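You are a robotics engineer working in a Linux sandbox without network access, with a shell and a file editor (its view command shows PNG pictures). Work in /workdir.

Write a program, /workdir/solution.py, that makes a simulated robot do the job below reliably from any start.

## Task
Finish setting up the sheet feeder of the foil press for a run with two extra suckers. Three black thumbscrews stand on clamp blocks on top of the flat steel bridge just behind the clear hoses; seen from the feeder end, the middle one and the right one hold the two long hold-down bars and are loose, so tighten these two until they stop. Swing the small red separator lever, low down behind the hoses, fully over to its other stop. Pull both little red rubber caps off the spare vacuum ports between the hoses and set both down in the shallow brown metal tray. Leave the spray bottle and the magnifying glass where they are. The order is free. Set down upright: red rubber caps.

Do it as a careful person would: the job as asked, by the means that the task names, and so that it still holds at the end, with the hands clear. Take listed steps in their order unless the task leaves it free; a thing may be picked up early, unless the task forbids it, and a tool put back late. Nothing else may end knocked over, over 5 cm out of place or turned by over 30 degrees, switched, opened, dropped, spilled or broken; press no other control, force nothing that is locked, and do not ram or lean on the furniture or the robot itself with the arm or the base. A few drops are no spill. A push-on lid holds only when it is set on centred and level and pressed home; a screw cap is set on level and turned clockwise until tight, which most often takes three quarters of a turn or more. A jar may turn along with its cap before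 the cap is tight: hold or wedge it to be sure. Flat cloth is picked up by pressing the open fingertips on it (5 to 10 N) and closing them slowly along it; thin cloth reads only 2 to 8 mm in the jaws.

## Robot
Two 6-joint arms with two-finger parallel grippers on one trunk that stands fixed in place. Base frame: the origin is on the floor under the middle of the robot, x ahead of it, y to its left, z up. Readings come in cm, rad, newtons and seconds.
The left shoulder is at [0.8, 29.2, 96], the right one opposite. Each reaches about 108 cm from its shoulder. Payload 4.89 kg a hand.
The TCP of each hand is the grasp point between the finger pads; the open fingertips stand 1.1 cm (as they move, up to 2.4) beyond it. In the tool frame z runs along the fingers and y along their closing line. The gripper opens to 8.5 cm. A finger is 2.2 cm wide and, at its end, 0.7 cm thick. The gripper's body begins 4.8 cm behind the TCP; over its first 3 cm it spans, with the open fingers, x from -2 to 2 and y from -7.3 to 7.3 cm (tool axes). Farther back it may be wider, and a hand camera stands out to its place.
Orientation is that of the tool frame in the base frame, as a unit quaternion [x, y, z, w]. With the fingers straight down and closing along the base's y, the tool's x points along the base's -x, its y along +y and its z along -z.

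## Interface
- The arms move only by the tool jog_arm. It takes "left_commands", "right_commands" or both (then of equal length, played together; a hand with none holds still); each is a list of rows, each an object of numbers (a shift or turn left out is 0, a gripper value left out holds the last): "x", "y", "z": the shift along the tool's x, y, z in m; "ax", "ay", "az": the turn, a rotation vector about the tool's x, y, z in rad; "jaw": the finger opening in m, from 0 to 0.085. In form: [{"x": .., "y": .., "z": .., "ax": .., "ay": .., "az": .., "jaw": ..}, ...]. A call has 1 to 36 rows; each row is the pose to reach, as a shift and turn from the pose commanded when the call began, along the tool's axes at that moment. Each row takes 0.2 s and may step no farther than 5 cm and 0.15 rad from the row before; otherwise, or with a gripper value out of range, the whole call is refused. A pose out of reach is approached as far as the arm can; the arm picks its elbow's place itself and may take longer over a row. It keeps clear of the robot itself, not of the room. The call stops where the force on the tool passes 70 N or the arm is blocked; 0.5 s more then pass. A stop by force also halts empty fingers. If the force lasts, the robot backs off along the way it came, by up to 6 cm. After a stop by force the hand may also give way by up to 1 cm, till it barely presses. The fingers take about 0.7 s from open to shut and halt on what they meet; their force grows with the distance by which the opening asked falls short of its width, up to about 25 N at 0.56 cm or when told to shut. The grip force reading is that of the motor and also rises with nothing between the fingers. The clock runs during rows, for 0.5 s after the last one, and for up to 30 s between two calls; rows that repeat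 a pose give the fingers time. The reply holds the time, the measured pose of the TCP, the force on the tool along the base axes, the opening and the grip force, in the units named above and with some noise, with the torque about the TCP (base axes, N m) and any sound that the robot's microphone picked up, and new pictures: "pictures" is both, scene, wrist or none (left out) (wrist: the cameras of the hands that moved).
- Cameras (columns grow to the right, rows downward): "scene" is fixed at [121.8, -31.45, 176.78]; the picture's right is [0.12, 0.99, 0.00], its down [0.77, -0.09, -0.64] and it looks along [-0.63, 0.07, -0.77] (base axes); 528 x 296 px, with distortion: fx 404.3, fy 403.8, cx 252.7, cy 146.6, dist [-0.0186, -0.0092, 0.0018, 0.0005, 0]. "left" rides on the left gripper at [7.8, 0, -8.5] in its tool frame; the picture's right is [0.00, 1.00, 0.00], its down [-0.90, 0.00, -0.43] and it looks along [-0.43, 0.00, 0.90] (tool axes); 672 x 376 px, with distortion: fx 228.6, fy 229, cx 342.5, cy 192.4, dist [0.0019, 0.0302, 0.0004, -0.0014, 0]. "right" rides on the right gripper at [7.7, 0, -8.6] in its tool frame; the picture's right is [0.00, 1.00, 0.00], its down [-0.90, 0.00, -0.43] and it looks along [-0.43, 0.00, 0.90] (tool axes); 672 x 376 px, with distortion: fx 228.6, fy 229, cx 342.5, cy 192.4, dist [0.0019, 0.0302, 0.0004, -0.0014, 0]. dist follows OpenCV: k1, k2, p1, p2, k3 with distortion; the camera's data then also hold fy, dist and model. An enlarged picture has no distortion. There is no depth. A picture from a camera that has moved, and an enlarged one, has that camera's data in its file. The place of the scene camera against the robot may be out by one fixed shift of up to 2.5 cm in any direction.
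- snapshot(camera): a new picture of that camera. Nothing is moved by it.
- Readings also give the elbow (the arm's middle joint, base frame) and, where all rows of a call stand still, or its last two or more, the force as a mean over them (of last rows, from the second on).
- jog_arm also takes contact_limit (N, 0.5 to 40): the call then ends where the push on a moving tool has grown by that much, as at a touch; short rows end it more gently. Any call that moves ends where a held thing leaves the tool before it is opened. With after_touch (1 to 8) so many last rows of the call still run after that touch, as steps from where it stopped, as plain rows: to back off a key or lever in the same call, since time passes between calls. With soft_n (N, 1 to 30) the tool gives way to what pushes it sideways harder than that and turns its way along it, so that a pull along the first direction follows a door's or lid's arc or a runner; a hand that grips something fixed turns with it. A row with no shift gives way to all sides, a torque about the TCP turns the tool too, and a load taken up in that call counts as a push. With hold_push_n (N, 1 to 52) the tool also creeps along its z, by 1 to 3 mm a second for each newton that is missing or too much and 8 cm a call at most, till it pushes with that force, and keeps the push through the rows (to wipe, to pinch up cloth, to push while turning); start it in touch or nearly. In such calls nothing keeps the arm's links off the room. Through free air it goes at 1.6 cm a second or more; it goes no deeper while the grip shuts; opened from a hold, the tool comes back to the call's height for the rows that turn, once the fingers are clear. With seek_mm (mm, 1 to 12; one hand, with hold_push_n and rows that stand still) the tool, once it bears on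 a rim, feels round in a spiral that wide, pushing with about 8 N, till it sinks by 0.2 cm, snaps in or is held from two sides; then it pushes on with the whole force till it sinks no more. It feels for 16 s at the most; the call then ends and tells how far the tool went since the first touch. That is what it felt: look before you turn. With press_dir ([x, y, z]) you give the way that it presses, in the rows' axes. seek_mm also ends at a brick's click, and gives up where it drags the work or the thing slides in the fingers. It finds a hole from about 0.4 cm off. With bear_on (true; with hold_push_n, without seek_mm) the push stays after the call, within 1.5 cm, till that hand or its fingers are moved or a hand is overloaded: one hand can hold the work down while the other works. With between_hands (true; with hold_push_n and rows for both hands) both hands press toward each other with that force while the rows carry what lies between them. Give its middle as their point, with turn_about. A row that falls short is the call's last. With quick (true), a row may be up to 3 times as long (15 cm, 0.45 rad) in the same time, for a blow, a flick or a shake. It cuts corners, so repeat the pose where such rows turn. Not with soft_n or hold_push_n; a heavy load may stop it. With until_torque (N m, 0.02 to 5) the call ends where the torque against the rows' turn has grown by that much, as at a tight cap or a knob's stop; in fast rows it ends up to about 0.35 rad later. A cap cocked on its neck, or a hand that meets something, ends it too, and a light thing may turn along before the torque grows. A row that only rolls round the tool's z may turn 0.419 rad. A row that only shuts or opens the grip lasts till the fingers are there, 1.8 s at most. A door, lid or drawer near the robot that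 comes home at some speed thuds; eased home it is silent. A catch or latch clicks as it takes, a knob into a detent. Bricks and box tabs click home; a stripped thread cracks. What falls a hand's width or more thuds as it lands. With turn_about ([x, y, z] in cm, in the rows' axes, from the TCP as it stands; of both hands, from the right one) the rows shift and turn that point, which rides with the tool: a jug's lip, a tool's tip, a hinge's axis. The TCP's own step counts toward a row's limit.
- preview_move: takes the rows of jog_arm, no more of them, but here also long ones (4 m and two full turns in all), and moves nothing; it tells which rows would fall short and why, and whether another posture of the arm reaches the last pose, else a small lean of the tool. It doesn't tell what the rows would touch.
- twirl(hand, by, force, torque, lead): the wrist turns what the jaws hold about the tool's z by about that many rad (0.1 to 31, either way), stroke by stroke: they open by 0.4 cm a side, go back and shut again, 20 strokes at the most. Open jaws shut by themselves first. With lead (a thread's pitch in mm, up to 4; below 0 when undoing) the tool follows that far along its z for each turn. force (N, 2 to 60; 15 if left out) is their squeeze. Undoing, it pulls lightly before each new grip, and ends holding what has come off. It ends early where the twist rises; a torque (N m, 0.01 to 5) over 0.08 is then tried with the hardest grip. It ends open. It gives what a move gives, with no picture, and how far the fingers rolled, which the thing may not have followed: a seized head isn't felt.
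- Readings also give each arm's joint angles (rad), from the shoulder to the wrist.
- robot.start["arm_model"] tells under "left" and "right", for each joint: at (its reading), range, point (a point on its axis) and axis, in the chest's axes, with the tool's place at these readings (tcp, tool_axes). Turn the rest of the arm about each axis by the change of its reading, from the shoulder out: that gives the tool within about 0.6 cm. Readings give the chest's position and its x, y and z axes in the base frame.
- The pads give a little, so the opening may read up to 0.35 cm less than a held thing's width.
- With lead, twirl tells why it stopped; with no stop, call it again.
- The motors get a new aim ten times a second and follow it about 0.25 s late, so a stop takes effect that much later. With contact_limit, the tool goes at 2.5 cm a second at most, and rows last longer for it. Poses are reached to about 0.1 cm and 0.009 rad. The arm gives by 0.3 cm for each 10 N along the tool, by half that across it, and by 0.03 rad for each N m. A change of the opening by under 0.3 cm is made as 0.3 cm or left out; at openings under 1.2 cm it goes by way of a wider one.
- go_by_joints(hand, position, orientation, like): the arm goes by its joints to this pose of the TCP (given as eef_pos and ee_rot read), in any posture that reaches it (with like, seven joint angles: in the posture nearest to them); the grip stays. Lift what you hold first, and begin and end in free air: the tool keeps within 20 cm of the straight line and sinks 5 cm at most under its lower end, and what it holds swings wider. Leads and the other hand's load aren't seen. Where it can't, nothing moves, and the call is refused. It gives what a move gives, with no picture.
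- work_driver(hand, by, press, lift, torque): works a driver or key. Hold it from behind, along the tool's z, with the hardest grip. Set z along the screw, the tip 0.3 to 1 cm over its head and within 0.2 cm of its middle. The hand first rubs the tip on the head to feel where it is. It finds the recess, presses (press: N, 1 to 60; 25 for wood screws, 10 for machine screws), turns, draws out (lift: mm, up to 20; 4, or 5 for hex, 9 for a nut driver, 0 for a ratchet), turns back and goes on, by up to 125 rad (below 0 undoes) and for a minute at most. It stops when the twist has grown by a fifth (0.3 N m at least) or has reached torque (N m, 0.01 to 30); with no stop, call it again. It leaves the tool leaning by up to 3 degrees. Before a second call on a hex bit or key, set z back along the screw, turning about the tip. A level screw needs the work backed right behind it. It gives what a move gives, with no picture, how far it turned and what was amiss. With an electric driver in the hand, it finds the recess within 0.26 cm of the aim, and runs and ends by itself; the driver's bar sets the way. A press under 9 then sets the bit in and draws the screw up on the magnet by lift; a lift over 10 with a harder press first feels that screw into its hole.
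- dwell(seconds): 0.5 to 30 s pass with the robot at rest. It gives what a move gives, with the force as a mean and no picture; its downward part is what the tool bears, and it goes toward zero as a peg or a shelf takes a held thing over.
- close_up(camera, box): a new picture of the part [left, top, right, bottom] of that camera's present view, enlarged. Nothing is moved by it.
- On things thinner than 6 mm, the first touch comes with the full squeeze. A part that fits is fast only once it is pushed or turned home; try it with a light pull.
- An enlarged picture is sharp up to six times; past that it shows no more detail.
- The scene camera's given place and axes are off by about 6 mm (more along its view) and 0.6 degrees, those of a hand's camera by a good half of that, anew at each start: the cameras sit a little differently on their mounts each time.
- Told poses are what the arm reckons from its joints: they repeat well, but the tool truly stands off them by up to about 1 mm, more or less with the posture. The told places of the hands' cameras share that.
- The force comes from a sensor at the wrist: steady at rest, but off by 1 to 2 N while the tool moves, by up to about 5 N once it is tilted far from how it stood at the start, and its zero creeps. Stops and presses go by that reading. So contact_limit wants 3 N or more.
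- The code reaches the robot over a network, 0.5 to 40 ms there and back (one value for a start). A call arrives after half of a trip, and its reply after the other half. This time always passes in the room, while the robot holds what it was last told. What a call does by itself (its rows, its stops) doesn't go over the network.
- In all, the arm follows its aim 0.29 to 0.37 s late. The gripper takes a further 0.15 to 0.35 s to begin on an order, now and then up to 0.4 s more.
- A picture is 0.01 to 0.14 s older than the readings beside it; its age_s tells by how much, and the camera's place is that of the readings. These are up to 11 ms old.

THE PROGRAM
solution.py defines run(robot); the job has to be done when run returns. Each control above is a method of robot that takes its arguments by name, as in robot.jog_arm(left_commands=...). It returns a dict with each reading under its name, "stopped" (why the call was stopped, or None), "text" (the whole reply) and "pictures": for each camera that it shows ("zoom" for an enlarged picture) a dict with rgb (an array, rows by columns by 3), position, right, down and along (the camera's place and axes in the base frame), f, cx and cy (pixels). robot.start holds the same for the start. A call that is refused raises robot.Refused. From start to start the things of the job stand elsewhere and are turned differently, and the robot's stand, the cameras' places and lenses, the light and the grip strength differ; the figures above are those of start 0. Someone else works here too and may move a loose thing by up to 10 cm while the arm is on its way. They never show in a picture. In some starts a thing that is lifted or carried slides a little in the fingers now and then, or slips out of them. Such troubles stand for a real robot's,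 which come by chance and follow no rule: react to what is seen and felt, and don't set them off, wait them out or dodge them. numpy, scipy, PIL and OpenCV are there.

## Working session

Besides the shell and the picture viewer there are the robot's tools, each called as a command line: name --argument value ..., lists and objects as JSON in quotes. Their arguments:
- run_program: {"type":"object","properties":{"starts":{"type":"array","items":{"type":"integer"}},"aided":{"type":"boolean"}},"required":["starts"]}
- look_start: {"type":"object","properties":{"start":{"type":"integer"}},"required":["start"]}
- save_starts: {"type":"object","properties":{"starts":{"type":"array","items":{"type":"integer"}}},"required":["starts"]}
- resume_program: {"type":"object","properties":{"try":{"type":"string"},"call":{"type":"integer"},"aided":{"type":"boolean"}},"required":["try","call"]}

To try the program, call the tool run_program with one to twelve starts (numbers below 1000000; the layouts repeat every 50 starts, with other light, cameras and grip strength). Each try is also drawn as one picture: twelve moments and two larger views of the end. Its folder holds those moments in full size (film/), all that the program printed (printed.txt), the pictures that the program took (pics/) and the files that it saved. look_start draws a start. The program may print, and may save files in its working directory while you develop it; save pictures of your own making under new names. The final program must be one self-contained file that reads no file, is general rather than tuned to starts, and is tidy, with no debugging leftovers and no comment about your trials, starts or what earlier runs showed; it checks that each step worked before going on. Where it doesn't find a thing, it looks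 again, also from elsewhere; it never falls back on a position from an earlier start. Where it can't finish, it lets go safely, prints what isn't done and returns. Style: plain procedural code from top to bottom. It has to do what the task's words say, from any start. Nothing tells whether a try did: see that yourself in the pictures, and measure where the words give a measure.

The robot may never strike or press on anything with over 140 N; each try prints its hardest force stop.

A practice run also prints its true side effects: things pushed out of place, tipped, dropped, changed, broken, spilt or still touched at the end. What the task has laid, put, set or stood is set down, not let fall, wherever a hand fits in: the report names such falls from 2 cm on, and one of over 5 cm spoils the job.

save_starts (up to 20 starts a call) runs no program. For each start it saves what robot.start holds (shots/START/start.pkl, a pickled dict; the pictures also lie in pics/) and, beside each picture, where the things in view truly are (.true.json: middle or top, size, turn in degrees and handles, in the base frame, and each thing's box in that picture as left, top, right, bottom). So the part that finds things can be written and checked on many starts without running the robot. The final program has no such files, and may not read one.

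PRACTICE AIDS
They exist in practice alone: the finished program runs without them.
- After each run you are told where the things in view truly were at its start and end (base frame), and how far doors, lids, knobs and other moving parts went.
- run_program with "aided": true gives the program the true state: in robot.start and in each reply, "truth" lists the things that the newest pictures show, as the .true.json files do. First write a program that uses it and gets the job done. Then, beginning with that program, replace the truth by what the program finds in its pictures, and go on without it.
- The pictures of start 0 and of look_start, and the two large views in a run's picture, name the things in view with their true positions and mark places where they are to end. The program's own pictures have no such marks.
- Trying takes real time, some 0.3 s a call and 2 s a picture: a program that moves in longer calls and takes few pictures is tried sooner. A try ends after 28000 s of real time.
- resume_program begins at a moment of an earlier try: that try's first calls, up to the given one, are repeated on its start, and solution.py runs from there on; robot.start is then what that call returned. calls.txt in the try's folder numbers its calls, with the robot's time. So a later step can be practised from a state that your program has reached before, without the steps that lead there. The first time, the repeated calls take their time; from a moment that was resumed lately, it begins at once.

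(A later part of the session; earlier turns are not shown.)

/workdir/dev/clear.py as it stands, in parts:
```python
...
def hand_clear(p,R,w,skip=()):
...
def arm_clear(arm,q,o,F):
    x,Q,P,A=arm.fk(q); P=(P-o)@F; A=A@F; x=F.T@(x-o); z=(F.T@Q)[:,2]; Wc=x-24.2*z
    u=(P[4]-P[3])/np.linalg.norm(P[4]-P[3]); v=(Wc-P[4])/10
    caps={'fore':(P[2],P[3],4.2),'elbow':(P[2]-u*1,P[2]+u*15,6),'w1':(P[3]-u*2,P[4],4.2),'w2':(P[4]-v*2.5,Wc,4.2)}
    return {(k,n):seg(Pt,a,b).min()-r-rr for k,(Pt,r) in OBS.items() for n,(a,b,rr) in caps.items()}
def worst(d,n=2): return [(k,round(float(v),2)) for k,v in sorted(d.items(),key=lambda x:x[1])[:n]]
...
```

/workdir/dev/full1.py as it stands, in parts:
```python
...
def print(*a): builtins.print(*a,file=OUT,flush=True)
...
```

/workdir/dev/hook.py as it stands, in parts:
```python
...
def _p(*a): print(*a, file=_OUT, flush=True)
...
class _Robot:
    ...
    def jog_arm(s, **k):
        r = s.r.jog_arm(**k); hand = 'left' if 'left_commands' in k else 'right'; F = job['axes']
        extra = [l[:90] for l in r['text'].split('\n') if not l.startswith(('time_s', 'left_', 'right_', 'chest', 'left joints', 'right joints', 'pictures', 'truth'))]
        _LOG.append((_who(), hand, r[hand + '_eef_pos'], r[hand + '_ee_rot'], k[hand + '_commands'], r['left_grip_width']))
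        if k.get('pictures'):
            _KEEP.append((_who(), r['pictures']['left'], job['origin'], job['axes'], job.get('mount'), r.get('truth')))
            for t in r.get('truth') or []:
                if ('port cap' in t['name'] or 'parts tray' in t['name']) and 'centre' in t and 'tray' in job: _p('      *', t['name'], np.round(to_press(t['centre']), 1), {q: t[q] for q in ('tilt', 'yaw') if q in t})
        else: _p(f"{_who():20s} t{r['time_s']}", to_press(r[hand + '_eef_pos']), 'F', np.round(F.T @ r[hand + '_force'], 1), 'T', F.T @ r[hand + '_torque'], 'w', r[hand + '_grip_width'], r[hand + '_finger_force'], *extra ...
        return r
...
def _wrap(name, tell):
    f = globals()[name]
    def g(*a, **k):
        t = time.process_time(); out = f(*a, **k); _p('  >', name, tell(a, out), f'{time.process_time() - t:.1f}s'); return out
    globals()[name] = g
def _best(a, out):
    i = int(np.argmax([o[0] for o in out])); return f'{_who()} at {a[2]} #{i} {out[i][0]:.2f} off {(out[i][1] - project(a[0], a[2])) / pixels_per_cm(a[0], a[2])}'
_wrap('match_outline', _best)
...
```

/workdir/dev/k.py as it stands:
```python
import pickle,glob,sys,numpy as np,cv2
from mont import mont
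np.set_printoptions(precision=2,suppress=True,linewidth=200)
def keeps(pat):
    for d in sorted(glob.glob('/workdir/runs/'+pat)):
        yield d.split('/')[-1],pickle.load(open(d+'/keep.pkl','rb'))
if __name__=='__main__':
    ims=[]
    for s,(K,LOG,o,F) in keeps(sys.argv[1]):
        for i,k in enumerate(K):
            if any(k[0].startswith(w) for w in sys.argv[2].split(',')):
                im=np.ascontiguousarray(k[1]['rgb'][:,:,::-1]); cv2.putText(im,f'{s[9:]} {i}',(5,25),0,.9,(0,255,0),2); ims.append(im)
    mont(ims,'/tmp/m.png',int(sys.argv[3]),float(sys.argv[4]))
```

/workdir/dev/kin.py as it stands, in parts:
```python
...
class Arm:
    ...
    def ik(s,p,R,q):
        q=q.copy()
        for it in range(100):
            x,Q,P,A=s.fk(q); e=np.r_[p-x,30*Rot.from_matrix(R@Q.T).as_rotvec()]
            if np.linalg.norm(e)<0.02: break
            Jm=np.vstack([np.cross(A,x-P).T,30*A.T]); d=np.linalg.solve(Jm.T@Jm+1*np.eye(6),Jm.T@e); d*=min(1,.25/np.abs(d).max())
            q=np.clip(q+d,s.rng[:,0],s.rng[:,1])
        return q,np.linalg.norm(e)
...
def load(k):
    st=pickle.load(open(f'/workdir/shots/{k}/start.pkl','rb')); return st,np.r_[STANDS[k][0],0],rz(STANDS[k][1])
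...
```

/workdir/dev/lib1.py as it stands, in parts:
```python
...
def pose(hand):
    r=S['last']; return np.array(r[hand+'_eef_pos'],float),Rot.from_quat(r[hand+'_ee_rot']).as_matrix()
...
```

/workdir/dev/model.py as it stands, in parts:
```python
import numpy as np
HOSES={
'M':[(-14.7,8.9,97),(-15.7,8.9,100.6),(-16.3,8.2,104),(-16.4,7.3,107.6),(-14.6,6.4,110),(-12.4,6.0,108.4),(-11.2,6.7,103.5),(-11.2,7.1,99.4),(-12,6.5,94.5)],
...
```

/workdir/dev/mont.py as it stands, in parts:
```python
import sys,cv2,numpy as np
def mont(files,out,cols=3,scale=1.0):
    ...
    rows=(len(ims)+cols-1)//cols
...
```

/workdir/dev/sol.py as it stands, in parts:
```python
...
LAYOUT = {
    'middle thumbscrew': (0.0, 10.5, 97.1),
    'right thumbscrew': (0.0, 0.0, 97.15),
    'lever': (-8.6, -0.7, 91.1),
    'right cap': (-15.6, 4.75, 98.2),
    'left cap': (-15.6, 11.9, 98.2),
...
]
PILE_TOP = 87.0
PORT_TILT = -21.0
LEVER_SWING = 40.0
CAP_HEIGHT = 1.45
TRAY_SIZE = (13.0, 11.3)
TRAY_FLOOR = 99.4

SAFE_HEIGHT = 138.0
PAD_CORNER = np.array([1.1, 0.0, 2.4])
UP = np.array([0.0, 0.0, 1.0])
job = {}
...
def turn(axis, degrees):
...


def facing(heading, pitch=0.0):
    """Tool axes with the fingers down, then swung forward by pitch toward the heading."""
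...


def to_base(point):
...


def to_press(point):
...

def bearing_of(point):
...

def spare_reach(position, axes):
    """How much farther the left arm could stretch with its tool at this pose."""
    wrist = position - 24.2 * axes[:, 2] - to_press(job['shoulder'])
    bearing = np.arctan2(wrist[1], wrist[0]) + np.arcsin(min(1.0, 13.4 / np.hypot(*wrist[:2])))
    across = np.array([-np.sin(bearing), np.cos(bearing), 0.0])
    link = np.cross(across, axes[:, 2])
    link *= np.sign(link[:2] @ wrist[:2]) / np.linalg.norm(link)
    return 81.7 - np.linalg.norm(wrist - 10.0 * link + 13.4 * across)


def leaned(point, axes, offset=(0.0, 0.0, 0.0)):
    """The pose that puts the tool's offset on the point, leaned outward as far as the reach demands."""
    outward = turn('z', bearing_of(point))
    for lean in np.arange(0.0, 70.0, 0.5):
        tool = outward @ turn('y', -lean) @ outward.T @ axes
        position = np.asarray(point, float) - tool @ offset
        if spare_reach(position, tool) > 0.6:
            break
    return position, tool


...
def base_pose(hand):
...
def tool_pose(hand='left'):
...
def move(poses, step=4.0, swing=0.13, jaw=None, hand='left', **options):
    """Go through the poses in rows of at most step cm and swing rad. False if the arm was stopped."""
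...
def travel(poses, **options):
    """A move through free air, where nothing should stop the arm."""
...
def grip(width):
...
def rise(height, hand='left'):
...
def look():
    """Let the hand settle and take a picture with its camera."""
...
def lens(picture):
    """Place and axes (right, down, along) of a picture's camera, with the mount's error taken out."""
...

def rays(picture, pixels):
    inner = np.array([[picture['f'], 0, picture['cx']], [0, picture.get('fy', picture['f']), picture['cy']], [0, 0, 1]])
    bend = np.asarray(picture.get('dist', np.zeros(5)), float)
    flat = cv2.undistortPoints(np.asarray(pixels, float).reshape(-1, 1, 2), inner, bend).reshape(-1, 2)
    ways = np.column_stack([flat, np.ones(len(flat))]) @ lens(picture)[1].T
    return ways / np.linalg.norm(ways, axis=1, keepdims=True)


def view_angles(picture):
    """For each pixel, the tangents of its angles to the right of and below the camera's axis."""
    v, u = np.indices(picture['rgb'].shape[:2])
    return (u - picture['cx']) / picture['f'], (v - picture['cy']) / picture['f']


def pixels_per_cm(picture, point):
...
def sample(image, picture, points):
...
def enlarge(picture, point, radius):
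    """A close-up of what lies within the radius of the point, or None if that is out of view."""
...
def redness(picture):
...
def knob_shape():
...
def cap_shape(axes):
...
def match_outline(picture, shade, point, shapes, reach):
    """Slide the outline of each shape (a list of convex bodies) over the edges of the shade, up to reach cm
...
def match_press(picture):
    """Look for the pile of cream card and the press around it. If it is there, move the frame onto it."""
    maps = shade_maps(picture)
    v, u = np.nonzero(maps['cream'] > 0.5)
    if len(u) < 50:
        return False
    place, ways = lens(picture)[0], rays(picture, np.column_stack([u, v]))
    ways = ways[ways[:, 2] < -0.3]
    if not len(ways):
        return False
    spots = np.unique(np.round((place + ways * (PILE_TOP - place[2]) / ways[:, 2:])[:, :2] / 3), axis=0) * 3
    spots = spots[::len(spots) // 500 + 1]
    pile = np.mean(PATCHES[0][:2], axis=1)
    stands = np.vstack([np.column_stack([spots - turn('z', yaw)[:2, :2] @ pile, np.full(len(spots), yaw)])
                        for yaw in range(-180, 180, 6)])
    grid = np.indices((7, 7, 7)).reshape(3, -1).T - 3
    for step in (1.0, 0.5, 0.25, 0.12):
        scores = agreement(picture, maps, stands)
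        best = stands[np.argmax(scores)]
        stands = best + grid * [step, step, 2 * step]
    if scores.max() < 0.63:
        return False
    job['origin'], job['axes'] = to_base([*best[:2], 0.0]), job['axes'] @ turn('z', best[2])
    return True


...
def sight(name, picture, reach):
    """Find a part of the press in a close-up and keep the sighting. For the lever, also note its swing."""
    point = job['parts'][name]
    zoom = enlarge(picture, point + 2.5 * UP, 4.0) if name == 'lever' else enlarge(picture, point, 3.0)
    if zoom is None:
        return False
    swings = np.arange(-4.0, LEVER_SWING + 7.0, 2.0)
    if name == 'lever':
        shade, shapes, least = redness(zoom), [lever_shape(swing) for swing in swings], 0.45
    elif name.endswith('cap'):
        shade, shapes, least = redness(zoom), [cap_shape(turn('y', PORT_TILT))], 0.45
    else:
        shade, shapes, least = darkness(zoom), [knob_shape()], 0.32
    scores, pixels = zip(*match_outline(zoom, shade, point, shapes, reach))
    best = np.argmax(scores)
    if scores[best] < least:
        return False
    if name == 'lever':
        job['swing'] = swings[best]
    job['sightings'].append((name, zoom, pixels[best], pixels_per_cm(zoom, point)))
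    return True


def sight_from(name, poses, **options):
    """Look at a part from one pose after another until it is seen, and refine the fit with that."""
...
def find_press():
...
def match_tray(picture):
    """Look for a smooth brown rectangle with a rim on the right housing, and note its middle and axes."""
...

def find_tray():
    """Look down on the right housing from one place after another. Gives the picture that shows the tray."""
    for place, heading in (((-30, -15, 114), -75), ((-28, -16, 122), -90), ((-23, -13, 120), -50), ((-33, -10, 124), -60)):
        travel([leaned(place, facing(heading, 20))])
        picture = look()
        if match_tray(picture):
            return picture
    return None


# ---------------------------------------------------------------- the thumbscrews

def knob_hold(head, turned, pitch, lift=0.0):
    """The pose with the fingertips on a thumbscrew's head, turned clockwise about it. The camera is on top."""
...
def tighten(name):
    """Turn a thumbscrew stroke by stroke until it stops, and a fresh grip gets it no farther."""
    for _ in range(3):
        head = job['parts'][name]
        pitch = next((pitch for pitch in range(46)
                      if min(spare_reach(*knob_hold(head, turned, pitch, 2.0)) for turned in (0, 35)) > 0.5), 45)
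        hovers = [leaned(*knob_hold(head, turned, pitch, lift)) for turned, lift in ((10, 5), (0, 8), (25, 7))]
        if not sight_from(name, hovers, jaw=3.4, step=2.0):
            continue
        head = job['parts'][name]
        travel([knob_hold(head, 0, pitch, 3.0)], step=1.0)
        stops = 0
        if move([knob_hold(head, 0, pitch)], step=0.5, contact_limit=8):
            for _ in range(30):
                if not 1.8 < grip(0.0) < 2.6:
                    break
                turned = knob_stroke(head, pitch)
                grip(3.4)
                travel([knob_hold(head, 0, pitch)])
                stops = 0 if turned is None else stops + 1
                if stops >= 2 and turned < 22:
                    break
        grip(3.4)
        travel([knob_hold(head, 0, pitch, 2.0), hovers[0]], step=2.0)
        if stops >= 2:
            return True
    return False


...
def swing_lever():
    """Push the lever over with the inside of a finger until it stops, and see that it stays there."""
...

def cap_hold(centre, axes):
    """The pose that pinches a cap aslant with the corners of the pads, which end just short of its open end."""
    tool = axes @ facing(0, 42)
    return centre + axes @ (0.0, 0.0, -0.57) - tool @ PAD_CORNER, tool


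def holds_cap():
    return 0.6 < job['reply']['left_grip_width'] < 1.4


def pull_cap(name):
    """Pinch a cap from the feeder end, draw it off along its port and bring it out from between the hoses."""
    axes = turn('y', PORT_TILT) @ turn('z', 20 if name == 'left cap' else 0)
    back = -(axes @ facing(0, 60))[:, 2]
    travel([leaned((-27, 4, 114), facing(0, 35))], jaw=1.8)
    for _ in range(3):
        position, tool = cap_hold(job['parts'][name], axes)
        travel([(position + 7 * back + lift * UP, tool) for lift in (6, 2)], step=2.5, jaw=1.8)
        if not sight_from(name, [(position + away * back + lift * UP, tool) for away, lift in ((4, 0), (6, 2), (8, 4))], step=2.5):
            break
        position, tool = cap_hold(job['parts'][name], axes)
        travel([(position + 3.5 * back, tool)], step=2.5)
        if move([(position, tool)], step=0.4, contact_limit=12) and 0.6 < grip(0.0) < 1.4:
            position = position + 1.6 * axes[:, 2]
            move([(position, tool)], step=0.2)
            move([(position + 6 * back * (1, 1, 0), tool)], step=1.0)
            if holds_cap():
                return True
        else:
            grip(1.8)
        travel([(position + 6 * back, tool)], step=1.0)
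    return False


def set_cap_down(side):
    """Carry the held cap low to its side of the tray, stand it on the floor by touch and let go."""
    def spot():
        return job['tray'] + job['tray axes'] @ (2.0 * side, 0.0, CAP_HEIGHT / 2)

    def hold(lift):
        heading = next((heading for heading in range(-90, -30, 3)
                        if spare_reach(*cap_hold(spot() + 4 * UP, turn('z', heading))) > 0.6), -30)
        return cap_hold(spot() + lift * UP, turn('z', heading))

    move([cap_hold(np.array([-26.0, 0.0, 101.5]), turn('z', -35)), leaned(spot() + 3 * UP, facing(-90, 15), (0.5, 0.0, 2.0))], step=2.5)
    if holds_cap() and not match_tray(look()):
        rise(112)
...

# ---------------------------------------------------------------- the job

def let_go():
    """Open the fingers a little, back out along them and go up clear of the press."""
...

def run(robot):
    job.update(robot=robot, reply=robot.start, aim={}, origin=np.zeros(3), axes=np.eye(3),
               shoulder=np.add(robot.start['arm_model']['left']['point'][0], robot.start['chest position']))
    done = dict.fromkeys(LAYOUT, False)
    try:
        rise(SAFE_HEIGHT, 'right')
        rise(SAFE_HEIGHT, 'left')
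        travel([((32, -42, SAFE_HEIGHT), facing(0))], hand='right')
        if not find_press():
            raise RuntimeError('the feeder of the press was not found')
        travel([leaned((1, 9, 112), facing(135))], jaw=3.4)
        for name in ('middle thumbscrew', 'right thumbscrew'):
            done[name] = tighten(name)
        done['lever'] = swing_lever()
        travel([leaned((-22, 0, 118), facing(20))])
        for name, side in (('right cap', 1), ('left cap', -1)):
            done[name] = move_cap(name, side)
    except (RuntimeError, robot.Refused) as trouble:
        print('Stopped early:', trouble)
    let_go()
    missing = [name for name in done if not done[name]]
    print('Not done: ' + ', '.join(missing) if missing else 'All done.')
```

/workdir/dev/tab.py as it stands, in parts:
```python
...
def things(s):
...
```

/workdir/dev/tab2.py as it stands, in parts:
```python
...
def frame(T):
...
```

```bash
cd /workdir/dev; sed -i 's/extra = \[l\[:90\]/extra = [l[:90 + 200 * ("reach" in l)]/' hook.py; cat > mkx.py <<'EOF'
import sys,pickle,numpy as np
K,LOG,o,F=pickle.load(open(f'/workdir/runs/{sys.argv[1]}/keep.pkl','rb'))
state=f'''
def _state(robot):
    job.update(robot=robot, reply=robot.start, aim={{}}, origin=np.array({o.tolist()}), axes=np.array({F.tolist()}), mount=np.array({K[-1][4].tolist()}), sightings=[],
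               shoulder=np.array([0.8,29.2,96.0]), parts={{n: np.array(p) for n, p in LAYOUT.items()}}, tray=np.array([-30.6,-21.0,99.4]))
    job['tray axes']=np.eye(3)
'''
open('/workdir/solution.py','w').write(open('sol.py').read()+open('hook.py').read()+state+open(sys.argv[2]).read())
EOF
cat > x1.py <<'EOF'
def _pre(tag,poses):
    start,sa=base_pose('left'); rows=[]
    for p,R in poses:
        rows.append(dict(zip(('x','y','z','ax','ay','az'),[*((to_base(p)-start)@sa/100).tolist(),*Rotation.from_matrix(sa.T@job['axes']@R).as_rotvec().tolist()])))
    _p(tag,job['robot'].preview_move(left_commands=rows)['text'][:330])
def _run(robot):
    _state(robot); _p(robot.start['left_joint angles'],robot.start['left_elbow'])
    end=leaned(np.array([-28.6,-21,103.1]),facing(-90,15),(0.5,0,2.0))
    _pre('orig',[cap_hold(np.array([-26.0,0,101.5]),turn('z',-35)),end])
    for hd,pt,x,y in((0,42,-24,4),(0,30,-24,4),(0,20,-24,4),(-10,42,-24,2),(-20,30,-24,0),(-35,20,-24,0),(-35,30,-26,0),(-20,63,-22,0)):
        _pre(f'{hd} {pt} {x} {y}',[leaned((x,y,101.5),facing(hd,pt),(0.5,0,2)),end])
EOF
python mkx.py 013_start657 x1.py
```

```text
(no output)
```

resume_program --try "013_start657" --call 94

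```text
start 657: the program ran to its end; ended at 158 s after 9 calls; force stops 0; side effects: port right/cap is still touched; picture: runs/014_start657/film.png
truly, at the start (base frame, cm): near left bar thumbscrew middle [55.6, 71.1, 96.8], turned to 60.0 degrees (shut 0.0, open 120.0); red separator lever middle [57.6, 56.9, 92.6], turned to 0.0 degrees (shut 0.0, open 40.0); near right bar thumbscrew middle [63.0, 63.7, 96.9], turned to 60.0 degrees (shut 0.0, open 120.0); right red port cap middle [48.6, 56.1, 98.2], turned -46.0 degrees; shallow parts tray top [56.6, 26.9, 99.4], turned -45.0 degrees; left red port cap middle [43.6, 61.1, 98.2], turned -46.0 degrees; spray bottle middle [50.6, 10.5, 101.5], turned 30.0 degrees; magnifying glass middle [67.9, -5.7, 88.9], turned -40.0 degrees; spray bottle trigger middle [47.4, 8.7, 110.5], turned to -0.0 degrees (shut 0.0, open 20.0); blue suction knob middle [35.5, 87.9, 107.2], turned to 0.0 degrees (shut -120.0, open 120.0); grey sensor cable middle [40.1, 75.2, 99.1]; shallow parts tray middle [56.6, 26.9, 99.7], turned -45.0 degrees; left sucker hose middle [41.1, 66.0, 101.2]; spare clamp thumbscrew middle [47.0, 79.8, 96.9], turned to 0.0 degrees (shut 0.0, open 120.0); spare bridge clamp middle [47.6, 79.7, 94.2], slid to 0.0 (shut 0.0, open 2.0); middle sucker hose middle [48.0, 59.0, 102.2]
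truly, at the end (base frame, cm): near left bar thumbscrew middle [55.6, 71.1, 96.8], turned to -0.0 degrees (shut 0.0, open 120.0); red separator lever middle [58.3, 57.6, 92.2], turned to 40.0 degrees (shut 0.0, open 40.0); near right bar thumbscrew middle [63.0, 63.7, 96.9], turned to -0.0 degrees (shut 0.0, open 120.0); shallow parts tray top [56.6, 26.9, 99.4], turned -45.0 degrees; spray bottle middle [50.6, 10.5, 101.5], turned 30.0 degrees; magnifying glass middle [67.9, -5.7, 88.9], turned -40.0 degrees; middle sucker hose middle [48.0, 59.0, 102.2]; right sucker hose middle [55.5, 51.4, 101.6]; sucker bar middle [49.2, 56.6, 89.8], slid to -0.02 (shut 0.0, open 0.8); sucker carriage middle [48.5, 57.9, 90.2], slid to -0.0 (shut 0.0, open 5.0); blank cream card middle [44.8, 53.3, 87.0], its own corners [[26.9, 56.4, 87.0], [47.9, 35.4, 87.0], [62.7, 50.3, 87.0], [41.7, 71.3, 87.0]], 100% lying open; left sucker hose middle [41.1, 66.0, 101.2]; pile table middle [45.4, 53.9, 86.0], slid to -0.0 (shut 0.0, open -10.0); main vacuum hose middle [66.0, 45.6, 101.3]; grey sensor cable middle [40.1, 75.2, 99.1]; middle strap thumbscrew middle [61.2, 68.9, 93.8], turned to 0.0 degrees (shut 0.0, open 120.0)
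truly, parts that move: near left bar thumbscrew turns from 0 (shut) to 120 (open) degrees: 60 at the start, -0 to 60 on the way, -0 at the end; red separator lever turns from 0 (shut) to 40 (open) degrees: 0 at the start, 0 to 40 on the way, 40 at the end; near right bar thumbscrew turns from 0 (shut) to 120 (open) degrees: 60 at the start, -0 to 60 on the way, -0 at the end; spray bottle trigger turns from 0 (shut) to 20 (open) degrees: -0 at the start, -0 to -0 on the way, -0 at the end; blue suction knob turns from -120 (shut) to 120 (open) degrees: 0 at the start, 0 to 0 on the way, 0 at the end; spare clamp thumbscrew turns from 0 (shut) to 120 (open) degrees: 0 at the start, 0 to 0 on the way, 0 at the end; spare bridge clamp slides from 0 (shut) to 20 (open) mm: 0 at the start, 0 to 0 on the way, 0 at the end; sucker carriage slides from 0 (shut) to 50 (open) mm: -0 at the start, -0 to -0 on the way, -0 at the end
```

```bash
cd /workdir; cat $(ls -d runs/* | tail -1)/log.txt
```

```text
[-0.325, -0.115, 0.0, 2.773, 3.716, 1.976, 0.215] [1.59, 39.77, 138.2]
orig left hand would fall short: row 1 (row 1: the arm would meet the robot's body; short by 5.2 cm and 0.646 rad; another posture of the arm reaches the last pose)
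0 42 -24 4 every row is in reach
0 30 -24 4 every row is in reach
0 20 -24 4 every row is in reach
-10 42 -24 2 every row is in reach
-20 30 -24 0 every row is in reach
-35 20 -24 0 every row is in reach
-35 30 -26 0 every row is in reach
-20 63 -22 0 left hand would fall short: row 1, 2 (row 1: the arm would meet the robot's body; short by 3.6 cm and 0.279 rad; another posture of the arm reaches the last pose)
```

```bash
cd /workdir/dev; cat > c2.py <<'EOF'
from k import *
from clear import *
import sol
from scipy.spatial.transform import Rotation
st=pickle.load(open('/workdir/shots/1/start.pkl','rb')); arm=Arm(st,'left')
for s,(K,LOG,o,F) in keeps(sys.argv[1]):
    print('==',s); prev=None; q=arm.at.copy()
    sol.job.update(origin=o,axes=F,shoulder=np.array([.8,29.2,96]))
    for i,(who,hand,pos,rot,rows,w) in enumerate(LOG):
        if hand!='left': continue
        P,R=np.array(pos),Rotation.from_quat(rot).as_matrix()
        if prev is not None and 'x' in rows[0]:
            fold=(0,0,0); cl={}
            for r in rows[::2]+rows[-1:]:
                p=prev[0]+prev[1]@[r['x']*100,r['y']*100,r['z']*100]; Q=prev[1]@Rotation.from_rotvec([r['ax'],r['ay'],r['az']]).as_matrix()
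                q,e=arm.ik(p,Q,q); d=81.7-sol.spare_reach(F.T@(p-o),F.T@Q)
                fold=max(fold,(round(q[2],2).item(),round(d,1).item(),round(q[4],2).item()))
                if who.startswith(('grip','knob')): continue
                for k,v in {**hand_clear(F.T@(p-o),F.T@Q,w),**arm_clear(arm,q,o,F)}.items(): cl[k]=min(v,cl.get(k,99))
            bad=[x for x in worst(cl,2) if x[1]<float(sys.argv[2])]
            if fold[0]>2.55 or bad: print(i,who[:24],sol.to_press(P).round(0),fold if fold[0]>2.55 else '',*[f'{a}-{b} {v}' for (a,b),v in bad])
        prev=(P,R)
EOF
python c2.py '013_start501' 1.0; python c2.py '013_start708' 1.0
```

```text
== 013_start501
19 tighten [-0. 11. 99.]  knobL-finger 0.57 clampL-finger 0.9
23 tighten [ 0. 11. 99.]  knobL-finger 0.44 clampL-finger 0.89
28 tighten [-0. 11. 99.]  knobL-finger 0.44 clampL-finger 0.89
33 tighten [ 0. 10. 99.]  knobL-finger 0.51 clampL-finger 0.9
35 tighten [ -0.  11. 104.]  knobL-finger 0.75
39 tighten [ 0. -0. 99.]  knobR-finger 0.61 clampR-finger 0.95
43 tighten [ 0.  0. 99.]  knobR-finger 0.45
48 tighten [ 0.  0. 99.]  knobR-finger 0.48
53 tighten [-0.  0. 99.]  knobR-finger 0.5
55 tighten [ -0.   0. 104.]  knobR-finger 0.79
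69 pull_cap/move_cap [-24.   5. 103.] (2.75, 21.2, 1.97)
70 sight_from/pull_cap [-21.   5. 100.] (2.75, 22.0, 1.94)
72 pull_cap/move_cap [-20.   5. 100.] (2.74, 23.4, 1.91)
73 pull_cap/move_cap [-17.   5. 100.] (2.73, 23.8, 1.91) screw-finger 0.03 block-finger 0.15
75 pull_cap/move_cap [-18.   5. 101.] (2.68, 26.6, 1.85) block-finger 0.44 screw-finger 0.52
76 pull_cap/move_cap [-23.   5. 101.] (2.77, 21.0, 1.96)
77 set_cap_down/move_cap [-29. -21. 105.] (2.77, 20.9, 1.82)
88 pull_cap/move_cap [-24.   9. 103.] (2.72, 22.6, 2.2)
89 sight_from/pull_cap [-21.  10. 100.] (2.74, 23.8, 2.12) C-finger 0.86
91 pull_cap/move_cap [-20.  11. 100.] (2.73, 24.2, 2.1) C-finger 0.34
92 pull_cap/move_cap [-17.  12. 100.] (2.73, 24.6, 2.1) C-finger -0.7 M-finger 0.06
94 pull_cap/move_cap [-17.  12. 101.] (2.69, 26.8, 2.03) C-finger -0.65 M-finger 0.26
95 pull_cap/move_cap [-23.  10. 101.] (2.75, 22.2, 2.18) C-finger -0.58 L-finger 0.83
96 set_cap_down/move_cap [-33. -21. 105.] (2.77, 21.3, 1.78) bottle-base -0.48 bottle-palm 0.02
98 set_cap_down/move_cap [-32. -20. 103.]  bottle-base 0.29 bottle-palm 0.74
104 let_go [-32. -20. 126.]  bottle-finger 0.29
== 013_start708
19 tighten [-0. 11. 99.]  knobL-finger 0.62 clampL-finger 0.66
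23 tighten [-0. 11. 99.]  knobL-finger 0.51 clampL-finger 0.63
28 tighten [-0. 11. 99.]  knobL-finger 0.6 clampL-finger 0.65
33 tighten [-0. 11. 99.]  knobL-finger 0.6 clampL-finger 0.69
35 tighten [ -0.  11. 104.]  knobL-finger 0.73
39 tighten [-1.  0. 99.]  knobR-finger 0.58 clampR-finger 0.64
43 tighten [-1.  0. 99.]  knobR-finger 0.58 clampR-finger 0.62
48 tighten [-1.  0. 99.]  knobR-finger 0.55 clampR-finger 0.6
53 tighten [-1.  0. 99.]  clampR-finger 0.54 knobR-finger 0.58
55 tighten [ -0.   0. 104.]  knobR-finger 0.67
59 swing_lever [-8. -0. 97.]  M-palm 0.99
73 pull_cap/move_cap [-17.   5. 100.]  screw-finger -0.01 block-finger 0.2
75 pull_cap/move_cap [-18.   5. 101.]  block-finger 0.31 screw-finger 0.33
89 sight_from/pull_cap [-21.  10. 100.]  C-finger 0.76
91 pull_cap/move_cap [-20.  11. 100.]  C-finger 0.32
92 pull_cap/move_cap [-17.  12. 100.]  C-finger -0.63 M-finger 0.14
94 pull_cap/move_cap [-17.  12. 101.]  C-finger -0.67 M-finger 0.3
95 pull_cap/move_cap [-23.  10. 101.]  C-finger -0.57 L-finger 0.85
96 set_cap_down/move_cap [-33. -21. 105.]  bottle-base -0.31 bottle-palm -0.29
98 set_cap_down/move_cap [-32. -20. 103.]  bottle-base 0.41 bottle-palm 0.9
104 let_go [-32. -20. 126.]  bottle-finger 0.24
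```

```bash
cd /workdir/dev; cat tab2.py | head -20; python - <<'EOF'
from tab2 import *
import numpy as np
B=[]
for s in range(40):
    T=things(s); a,yaw,R=frame(T)
    if 'spray bottle' in T:
        t=T['spray bottle']; c=np.array(t['centre'])[:2]; p=(c-a[:2])@np.array(R)[:2,:2]; B.append((*p.round(0),t['yaw']-yaw))
        last=t
print(last); print([tuple(int(x) for x in b) for b in sorted(B,key=lambda b:-b[0]-b[1])[:14]])
EOF
```

```text
from tab import *
def frame(T):
    a=np.array(T['near right bar thumbscrew']['pivot'][:2]);b=np.array(T['near left bar thumbscrew']['pivot'][:2])
    y=(b-a)/np.linalg.norm(b-a); yaw=np.degrees(np.arctan2(-y[0],y[1])); yaw=round(yaw/5)*5
    c,s=np.cos(np.radians(yaw)),np.sin(np.radians(yaw))
    return a,yaw,np.array([[c,-s],[s,c]])
if __name__=='__main__':
  names=set()
  for s in sorted(int(x) for x in os.listdir('/workdir/shots')):
    T=things(s); st=pickle.load(open(f'/workdir/shots/{s}/start.pkl','rb'))
    names|=set(T)
    if 'near right bar thumbscrew' not in T or 'near left bar thumbscrew' not in T: print(s,'missing');continue
    a,yaw,R=frame(T)
    L=lambda n:(np.round(R.T@(np.array(T[n]['centre'][:2])-a),1).tolist()+[T[n].get('yaw',0)-yaw]) if n in T else None
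    P=lambda p:np.round(R.T@(np.array(p[:2])-a),1).tolist()+[p[2]]
    print(s,a,yaw,'tray',L('shallow parts tray'),'bottle',L('spray bottle'),'cap',L('right red port cap'),'L',P(st['left_eef_pos']),'R',P(st['right_eef_pos']))
  print(names)
{'name': 'spray bottle', 'centre': [55.2, 11.9, 101.5], 'size': [11.1, 5.8, 27.0], 'yaw': -149.0, 'tilt': 0, 'foot_top_z': [88.0, 115.0], 'box': [253, 204, 280, 247]}
[(-43, -28, 92), (-43, -29, 92), (-46, -27, 7), (-44, -30, -119), (-45, -29, -171), (-44, -30, -105), (-47, -27, -113), (-45, -29, 2), (-46, -29, 111), (-48, -27, -101), (-46, -29, -15), (-46, -29, -119), (-47, -29, -126), (-47, -29, 60)]
```

```bash
cd /workdir/dev; python - <<'EOF'
import pickle,numpy as np
from k import *
import sol
st=pickle.load(open('/workdir/shots/1/start.pkl','rb')); print(st['arm_model']['left']['range'])
ims=[]
for s,(K,LOG,o,F) in keeps('013_start501'):
    sol.job.update(origin=o,axes=F,mount=K[-1][4])
    W=[k for k in K if k[0].startswith('look')]
    for k,z in ((W[1],87),(W[1],91),(W[3],87)):
        X,Y=np.meshgrid(np.arange(-8,-36,-.055),np.arange(24,-16,-.065),indexing='ij')
        im=sol.sample(np.ascontiguousarray(k[1]['rgb'][:,:,::-1]),k[1],np.dstack([X,Y,0*X+z]))
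        for x in range(-35,-8,5): cv2.putText(im,str(x),(0,int((-8-x)/.055)),0,.5,(0,0,255))
        for y in range(-15,24,5): cv2.putText(im,str(y),(int((24-y)/.065),12),0,.5,(0,0,255))
        ims.append(im); print(sol.lens(k[1])[0])
mont(ims,'/tmp/m.png',3)
EOF
```

```text
[[-2.96706, 2.96706], [-1.65806, 1.95477], [0.0, 0.0], [0.03491, 2.86234], [-1.15192, 4.76475], [-2.96706, 2.96706], [-3.05433, 3.05433]]
[-30.99   3.34 136.13]
[-30.99   3.34 136.13]
[-19.4    4.94 126.32]
```

View /tmp/m.png

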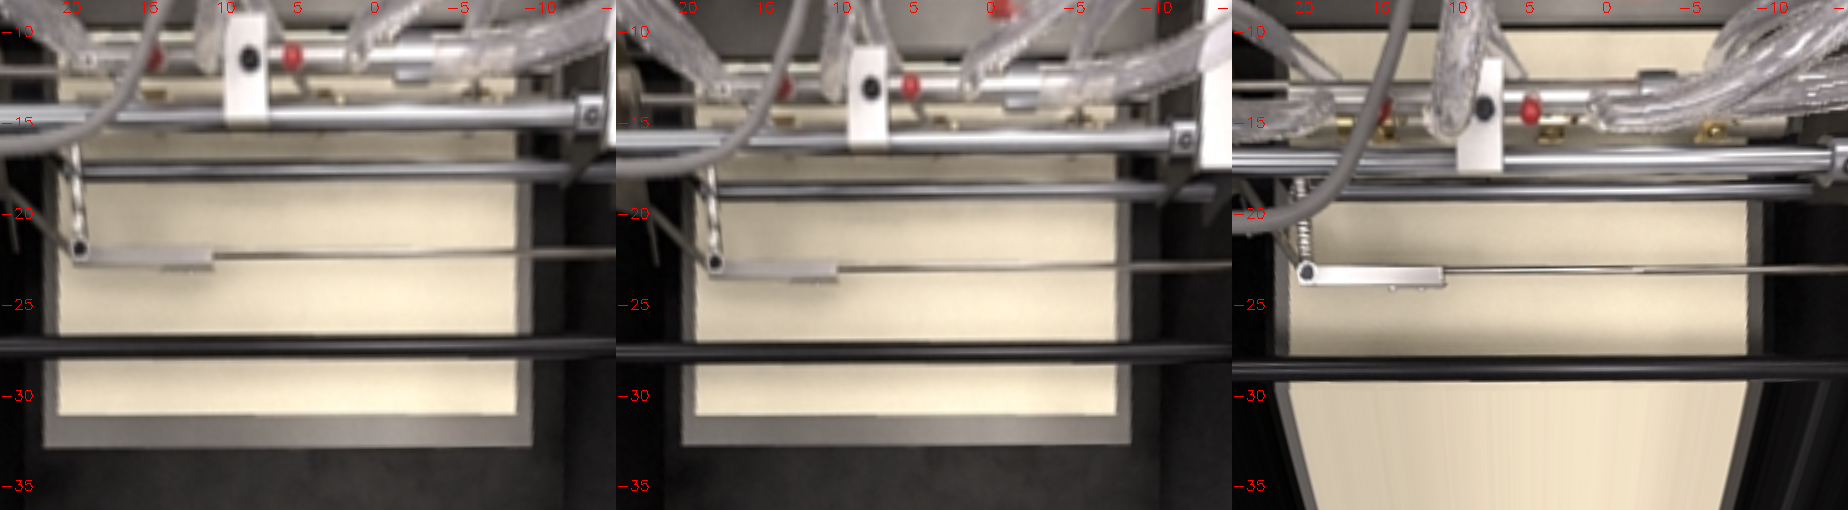

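```bash
cd /workdir/dev; cp sol.py sol_v1.py; python - <<'EOF'
s=open('sol.py').read()
# constants
s=s.replace('''PILE_TOP = 87.0
PORT_TILT''','''# What lies over the pile of card, seen from the side as circles: x, z, radius.
OVER_PILE = np.array([(-27.15, 91.8, 0.55), (-22.1, 90.2, 0.4), (-17.9, 91.2, 0.5), (-17.0, 95.9, 0.6),
                      (-16.2, 100.0, 1.0), (-16.2, 103.0, 1.0), (-16.2, 106.0, 1.0)])
PILE_TOP = 87.0
PORT_TILT''')
s=s.replace('''CAP_HEIGHT = 1.45
''','''CAP_HEIGHT = 1.44
CAP_RADIUS = 0.5
''')
s=s.replace('''SAFE_HEIGHT = 138.0
''','''# The hand seen from the side, as boxes in the tool frame: lowest x and z, highest x and z.
HAND = np.array([(-1.1, -1.3, 1.1, 2.4), (-1.5, -4.0, 1.5, -1.3), (-2.1, -7.0, 2.1, -4.0), (-6.0, -40.0, 9.5, -7.0)])
CAMERA = np.array([7.8, 0.0, -8.5])
LONGEST_ARM = 81.1
SHORTEST_ARM = 22.5
SAFE_HEIGHT = 138.0
''')
s=s.replace('''def spare_reach(position, axes):
    """How much farther the left arm could stretch with its tool at this pose."""''','''def stretch(position, axes):
    """How far the left upper arm and forearm have to span for this pose of the tool."""''')
s=s.replace("    return 81.7 - np.linalg.norm(wrist - 10.0 * link + 13.4 * across)","    return np.linalg.norm(wrist - 10.0 * link + 13.4 * across)")
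s=s.replace("if spare_reach(position, tool) > 0.6:","if stretch(position, tool) < LONGEST_ARM:")
s=s.replace("if min(spare_reach(*knob_hold(head, turned, pitch, 2.0)) for turned in (0, 35)) > 0.5), 45)","if max(stretch(*knob_hold(head, turned, pitch, 2.0)) for turned in (0, 35)) < LONGEST_ARM), 45)")
s=s.replace("((10, 5), (0, 8), (25, 7))","((10, 7), (0, 10), (25, 5))")
s=s.replace("[knob_shape()], 0.32","[knob_shape()], 0.3")
# rays -> level points
old=s[s.index("def rays(picture, pixels):"):s.index("def view_angles(")]
s=s.replace(old,'''def on_level(picture, pixels, height):
    """Where the rays through the pixels meet a level plane. Nearly flat rays end far away."""
    inner = np.array([[picture['f'], 0, picture['cx']], [0, picture.get('fy', picture['f']), picture['cy']], [0, 0, 1]])
    bend = np.asarray(picture.get('dist', np.zeros(5)), float)
    flat = cv2.undistortPoints(np.asarray(pixels, float).reshape(-1, 1, 2), inner, bend).reshape(-1, 2)
    place, axes = lens(picture)
    ways = np.column_stack([flat, np.ones(len(flat))]) @ axes.T
    return place + ways * (height - place[2]) / np.minimum(ways[:, 2:], -0.01)


''')
old=s[s.index("    if len(u) < 50:\n"):s.index("    spots = spots[::len")]
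s=s.replace(old,'''    spots = on_level(picture, np.column_stack([u, v]), PILE_TOP)[:, :2] if len(u) else np.zeros((0, 2))
    spots = spots[np.linalg.norm(spots - lens(picture)[0][:2], axis=1) < 120]
    if len(spots) < 50:
        return False
    spots = np.unique(np.round(spots / 3), axis=0) * 3
''')
old=s[s.index("def find_tray():"):s.index("# ---------------------------------------------------------------- the thumbscrews")]
s=s.replace(old,'''def loose_caps(picture, floor, low, high):
    """The caps on a level floor between the corners low and high: for each its centre, and the heading
    of its closed end if it lies on its side, or None if it stands."""
    _, _, stats, middles = cv2.connectedComponentsWithStats(np.uint8(redness(picture) > 0.5))
    headings = [None, *range(0, 360, 10)]
    shapes = [cap_shape(np.eye(3) if heading is None else turn('z', heading) @ turn('y', 90)) for heading in headings]
    caps = []
    for area, point in zip(stats[:, cv2.CC_STAT_AREA], on_level(picture, middles, floor + CAP_RADIUS)):
        if (point[:2] < low).any() or (point[:2] > high).any() or not 0.3 < area / pixels_per_cm(picture, point) ** 2 < 5.0:
            continue
        zoom = enlarge(picture, point, 2.5)
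        if zoom is None:
            continue
        scores, pixels = zip(*match_outline(zoom, redness(zoom), point, shapes, 1.0))
        best = np.argmax(scores)
        centre = on_level(zoom, pixels[best], floor + (CAP_RADIUS if best else CAP_HEIGHT / 2))[0]
        if scores[best] > 0.48 and all(np.linalg.norm(centre - other) > 0.7 for other, _ in caps):
            caps.append((centre, headings[best]))
    return caps


def look_down(place, heading):
    travel([leaned(place, facing(heading), CAMERA)])
    return look()


def survey_tray():
    """Find the tray on the right housing, and the caps in and beside it, from straight above."""
    rise(110)
    for place in ((-30, -19, 122), (-26, -15, 128), (-34, -13, 126), (-21, -19, 130)):
        picture = look_down(place, -45)
        if match_tray(picture):
            if np.linalg.norm(job['tray'][:2] - place[:2]) > 4.5:
                picture = look_down((max(job['tray'][0], -31), job['tray'][1] + 2, 123), -45)
            job['caps'] = loose_caps(picture, TRAY_FLOOR, (-40, -29), (-13, -14))
            return True
    return False


def standing_caps():
    return [centre for centre, heading in job['caps'] if heading is None and wall_gaps(centre).min() > 0]


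def wall_gaps(point):
    """How far a point is inside the tray's walls that lie toward its +x, +y, -x and -y."""
    x, y, _ = (point - job['tray']) @ job['tray axes']
    return np.tile(TRAY_SIZE, 2) / 2 - 0.4 - (x, y, -x, -y)


''')
old=s[s.index("def cap_hold(centre, axes):"):s.index("# ---------------------------------------------------------------- the job")]
s=s.replace(old,'''def holds_cap():
    return 0.6 < job['reply']['left_grip_width'] < 1.8


def clear_of_hoses():
    """Bring the held cap to the lane along the feeder end, where the hand is free to turn."""
    move([leaned((-24.5, tool_pose()[0][1] - 1.0, 101.0), facing(0, 30), PAD_CORNER)], step=2.5)


def pull_cap(name):
    """Pinch a cap aslant from the feeder end, with the corners of the pads just short of its open end, and draw
    it off along its port. Gives the pitch of the hand against the cap, or None if the cap stays on."""
    port = turn('y', PORT_TILT) @ turn('z', 20 if name == 'left cap' else 0)
    back = -(port @ facing(0, 60))[:, 2]

    def hold(pitch, away=0.0, lift=0.0):
        tool = port @ facing(0, pitch)
        return job['parts'][name] - 0.57 * port[:, 2] - tool @ PAD_CORNER + away * back + lift * UP, tool

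    pitch = next((pitch for pitch in range(42, 24, -2) if stretch(*hold(pitch, 4.0)) > SHORTEST_ARM), 24)
    travel([leaned((-27, 4, 114), facing(0, 30)), hold(20, 7.0, 3.0)], jaw=1.8)
    pinched = False
    for _ in range(3):
        if not sight_from(name, [hold(pitch, 4.0), hold(pitch - 12, 6.0, 1.0), hold(20, 7.0, 3.0)], step=2.5, jaw=1.8):
            return pitch if pinched else None
        travel([hold(pitch, 3.5)], step=2.5)
        if move([hold(pitch)], step=0.4, contact_limit=12) and grip(0.0) < 1.4 and holds_cap():
            pinched = True
            position, tool = hold(pitch)
            position = position + 1.6 * port[:, 2]
            move([(position, tool)], step=0.2)
            if holds_cap():
                move([(position + 4.0 * back * (1, 1, 0), tool)], step=1.0)
            if holds_cap():
                clear_of_hoses()
                return pitch
        grip(1.8)
    travel([hold(pitch, 4.0), hold(20, 7.0, 3.0)], step=1.0)
    return None


def free_spot():
    """A place on the tray's floor away from its walls and the caps that stand in it, between hoses and bottle."""
    spots = [job['tray'] + job['tray axes'] @ (x, y, 0.0) for x in np.arange(-3, 3.1, 0.5) for y in np.arange(-2, 2.1, 0.5)]
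    caps = standing_caps()
    wanted = (-28.5, job['tray'][1] + (1.0 if caps else -2.5))

    def cost(spot):
        crowding = sum(max(0.0, 3.6 - np.linalg.norm((spot - cap)[:2])) for cap in caps)
        return np.linalg.norm(spot[:2] - wanted) + 10 * crowding

    return min(spots, key=cost)


def put_in_tray(pitch):
    """Carry the held cap low to the tray, see that the tray is still there, lower the cap by touch with
    the hand at this pitch, and let go."""
    def hold(heading, lift):
        tool = facing(heading, pitch)
        return spot + lift * UP - tool @ PAD_CORNER, tool

    if holds_cap():
        move([leaned(free_spot() + 3.0 * UP, facing(-90, 15), PAD_CORNER)], step=2.5)
    before = job['tray']
    if holds_cap() and not (match_tray(look()) and np.linalg.norm(job['tray'] - before) < 1.5):
        survey_tray()
    spot = free_spot()
    heading = next((heading for heading in range(-90, -30, 3) if stretch(*hold(heading, 3.0)) < LONGEST_ARM), -30)
    if holds_cap():
        move([hold(heading, 3.0), hold(heading, 1.4)], step=1.5)
    if holds_cap():
        move([hold(heading, -0.8)], step=0.1, contact_limit=3)
    grip(2.2)
    position, tool = tool_pose()
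    travel([(position + 3.0 * UP, tool)], step=1.0)


def pinch_loose(centre, tool, offset, run_up):
    """Go down on a loose cap till the fingertips touch the floor, pinch it at this offset in the tool and lift it."""
    position, forward = centre - tool @ offset, tool[:, 2]
    travel([(position - run_up * forward, tool)], step=2.5, jaw=2.3)
    if move([(position - 0.8 * forward, tool)], step=0.5, contact_limit=5):
        move([(position + 0.7 * forward, tool)], step=0.1, contact_limit=3)
        move([(tool_pose()[0] + 0.15 * UP, tool)])
        grip(0.0)
    move([(position - run_up * forward, tool)], step=1.0)
    return holds_cap()


def facing_down(heading):
    """Turn the hand, fingers down, to a heading or as near to it as the wrist goes. Gives the tool's axes."""
    middle = bearing_of(tool_pose()[0]) + 12
    return facing(middle + np.clip((heading - middle + 180) % 360 - 180, -166, 166))


def room_over_pile(centre, tool, offset):
    """The gap that the hand leaves to the rods and hoses when it holds a cap on the pile, jaws closing along the rods."""
    circles = (np.insert(OVER_PILE[:, :2], 1, centre[1], axis=1) - centre) @ tool + offset
    circles = circles[:, None, ::2]
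    outside = np.maximum(HAND[:, :2] - circles, circles - HAND[:, 2:]).clip(0)
    return (np.linalg.norm(outside, axis=2).min(1) - OVER_PILE[:, 2]).min()


def fetch_from_pile():
    """Search the pile of card for a fallen cap, reach it between the rods and lay it in the tray."""
    for place in ((-25, 3, 123), (-32, 9, 121), (-19, 0, 125)):
        caps = loose_caps(look_down(place, 0), PILE_TOP, (-33, -11), (-15, 22))
        if caps:
            break
    else:
        return False
    centre = caps[0][0]
    holds = [(pitch, (0.8 * side, 0.0, 2.1)) for pitch in range(-20, 56, 2) for side in (-1, 1) if pitch * side >= 0]
    pitch, offset = max(holds, key=lambda hold: room_over_pile(centre, facing(0, hold[0]), hold[1]))
    tool = facing(0, pitch)
    if room_over_pile(centre, tool, offset) < 0.15:
        return False
    travel([leaned((-27, centre[1], 114), facing(0, 15))])
    if pinch_loose(centre, tool, offset, 13.0):
        clear_of_hoses()
        put_in_tray(pitch)
    return True


def right_cap(centre, heading):
    """Stand up a cap that lies free in the tray. One that lies by a wall, or beside the tray, is moved in first."""
    gaps = wall_gaps(centre)
    free = gaps.min() > 2.3
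    if free:
        tool, offset = facing_down(heading), (PAD_CORNER[0] + 0.1 - CAP_HEIGHT / 2, 0.0, 2.0)
    else:
        outward = job['tray axes'] @ turn('z', 90 * np.argmin(gaps))[:, 0] * np.sign(gaps.min())
        tool, offset = facing_down(np.degrees(np.arctan2(outward[1], outward[0]))), (-0.8, 0.0, 2.1)
    travel([(centre + 12.0 * UP, tool)])
    held = pinch_loose(centre, tool, offset, 4.0)
    move([leaned(job['tray'] + (1.0, 0.0, 7.0), tool), leaned(job['tray'] + (1.0, 0.0, 7.0), facing(-35))])
    if held:
        put_in_tray(72 if free else 0)


def settle_caps(count):
    """See that so many caps stand upright in the tray. Fetch and stand up any that has fallen."""
    for _ in range(7):
        if not survey_tray() or len(standing_caps()) >= count:
            return
        strays = [cap for cap in job['caps'] if cap[1] is not None or wall_gaps(cap[0]).min() <= 0]
        if strays:
            right_cap(*strays[0])
        elif not fetch_from_pile():
            return
    survey_tray()


''')
old=s[s.index("def run(robot):"):]
s=s.replace(old,'''def run(robot):
    job.clear()
    job.update(robot=robot, reply=robot.start, aim={}, origin=np.zeros(3), axes=np.eye(3), caps=[],
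               shoulder=np.add(robot.start['arm_model']['left']['point'][0], robot.start['chest position']))
    left_over = {name: f'tighten the {name}' for name in ('middle thumbscrew', 'right thumbscrew')}
    left_over.update({'lever': 'swing the lever over', 'right cap': 'pull off the right cap', 'left cap': 'pull off the left cap',
                      'tray': 'stand both caps in the tray'})
    try:
        rise(SAFE_HEIGHT, 'right')
        rise(SAFE_HEIGHT, 'left')
        travel([((32, -42, SAFE_HEIGHT), facing(0))], hand='right')
        if not find_press():
            raise RuntimeError('the feeder of the press was not found')

        travel([leaned((1, 9, 112), facing(135))], jaw=3.4)
        for name in ('middle thumbscrew', 'right thumbscrew'):
            if tighten(name):
                del left_over[name]
        if swing_lever():
            del left_over['lever']

        travel([leaned((-22, 0, 118), facing(20))])
        if not survey_tray():
            raise RuntimeError('the tray was not found')
        pulled = 0
        for name in ('right cap', 'left cap'):
            pitch = pull_cap(name)
            if pitch is not None:
                del left_over[name]
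                pulled += 1
                put_in_tray(pitch)
                settle_caps(pulled)
        if len(standing_caps()) == 2:
            del left_over['tray']
    except (RuntimeError, robot.Refused) as trouble:
        print('Stopped early:', trouble)
    let_go()
    print('Not done: ' + '; '.join(left_over.values()) if left_over else 'All done.')
''')
s=s.replace("def right_cap(centre, heading):","def stand_up(centre, heading):").replace("right_cap(*strays[0])","stand_up(*strays[0])")
open('sol.py','w').write(s)
EOF
cat >> hook.py <<'EOF'
_wrap('loose_caps', lambda a, o: o)
EOF
sed -i "s/i = int(np.argmax(\[o\[0\] for o in out\])); return f'{_who()} at {a\[2\]} #{i} {out\[i\]\[0\]:.2f} off/i = int(np.argmax([o[0] for o in out])); e = f' up {out[0][0]:.2f} lie {max(o[0] for o in out[1:]):.2f} flip {max(out[(i + 17 + d) % 36 + 1][0] for d in (-1, 0, 1)):.2f}' if len(out) == 37 else ''; return f'{_who()}{e} at {a[2]} #{i} {out[i][0]:.2f} off/" hook.py
cat > x2.py <<'EOF'
def _drop(point,heading,pitch):
    move([leaned(point,facing(heading,pitch),PAD_CORNER)],step=2.5); grip(2.5); _p('#### dropped at',point)
def _run(robot):
    _state(robot); job['caps']=[]
    clear_of_hoses()
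    _drop(np.array([-28.5,-22,102.4]),-90,15)
    settle_caps(1); _p('#### standing',standing_caps())
    pitch=pull_cap('left cap')
    grip(2.5); _p('#### dropped')
    settle_caps(2); _p('#### standing',standing_caps())
    let_go()
EOF
python mkx.py 013_start657 x2.py
```

```text
(no output)
```

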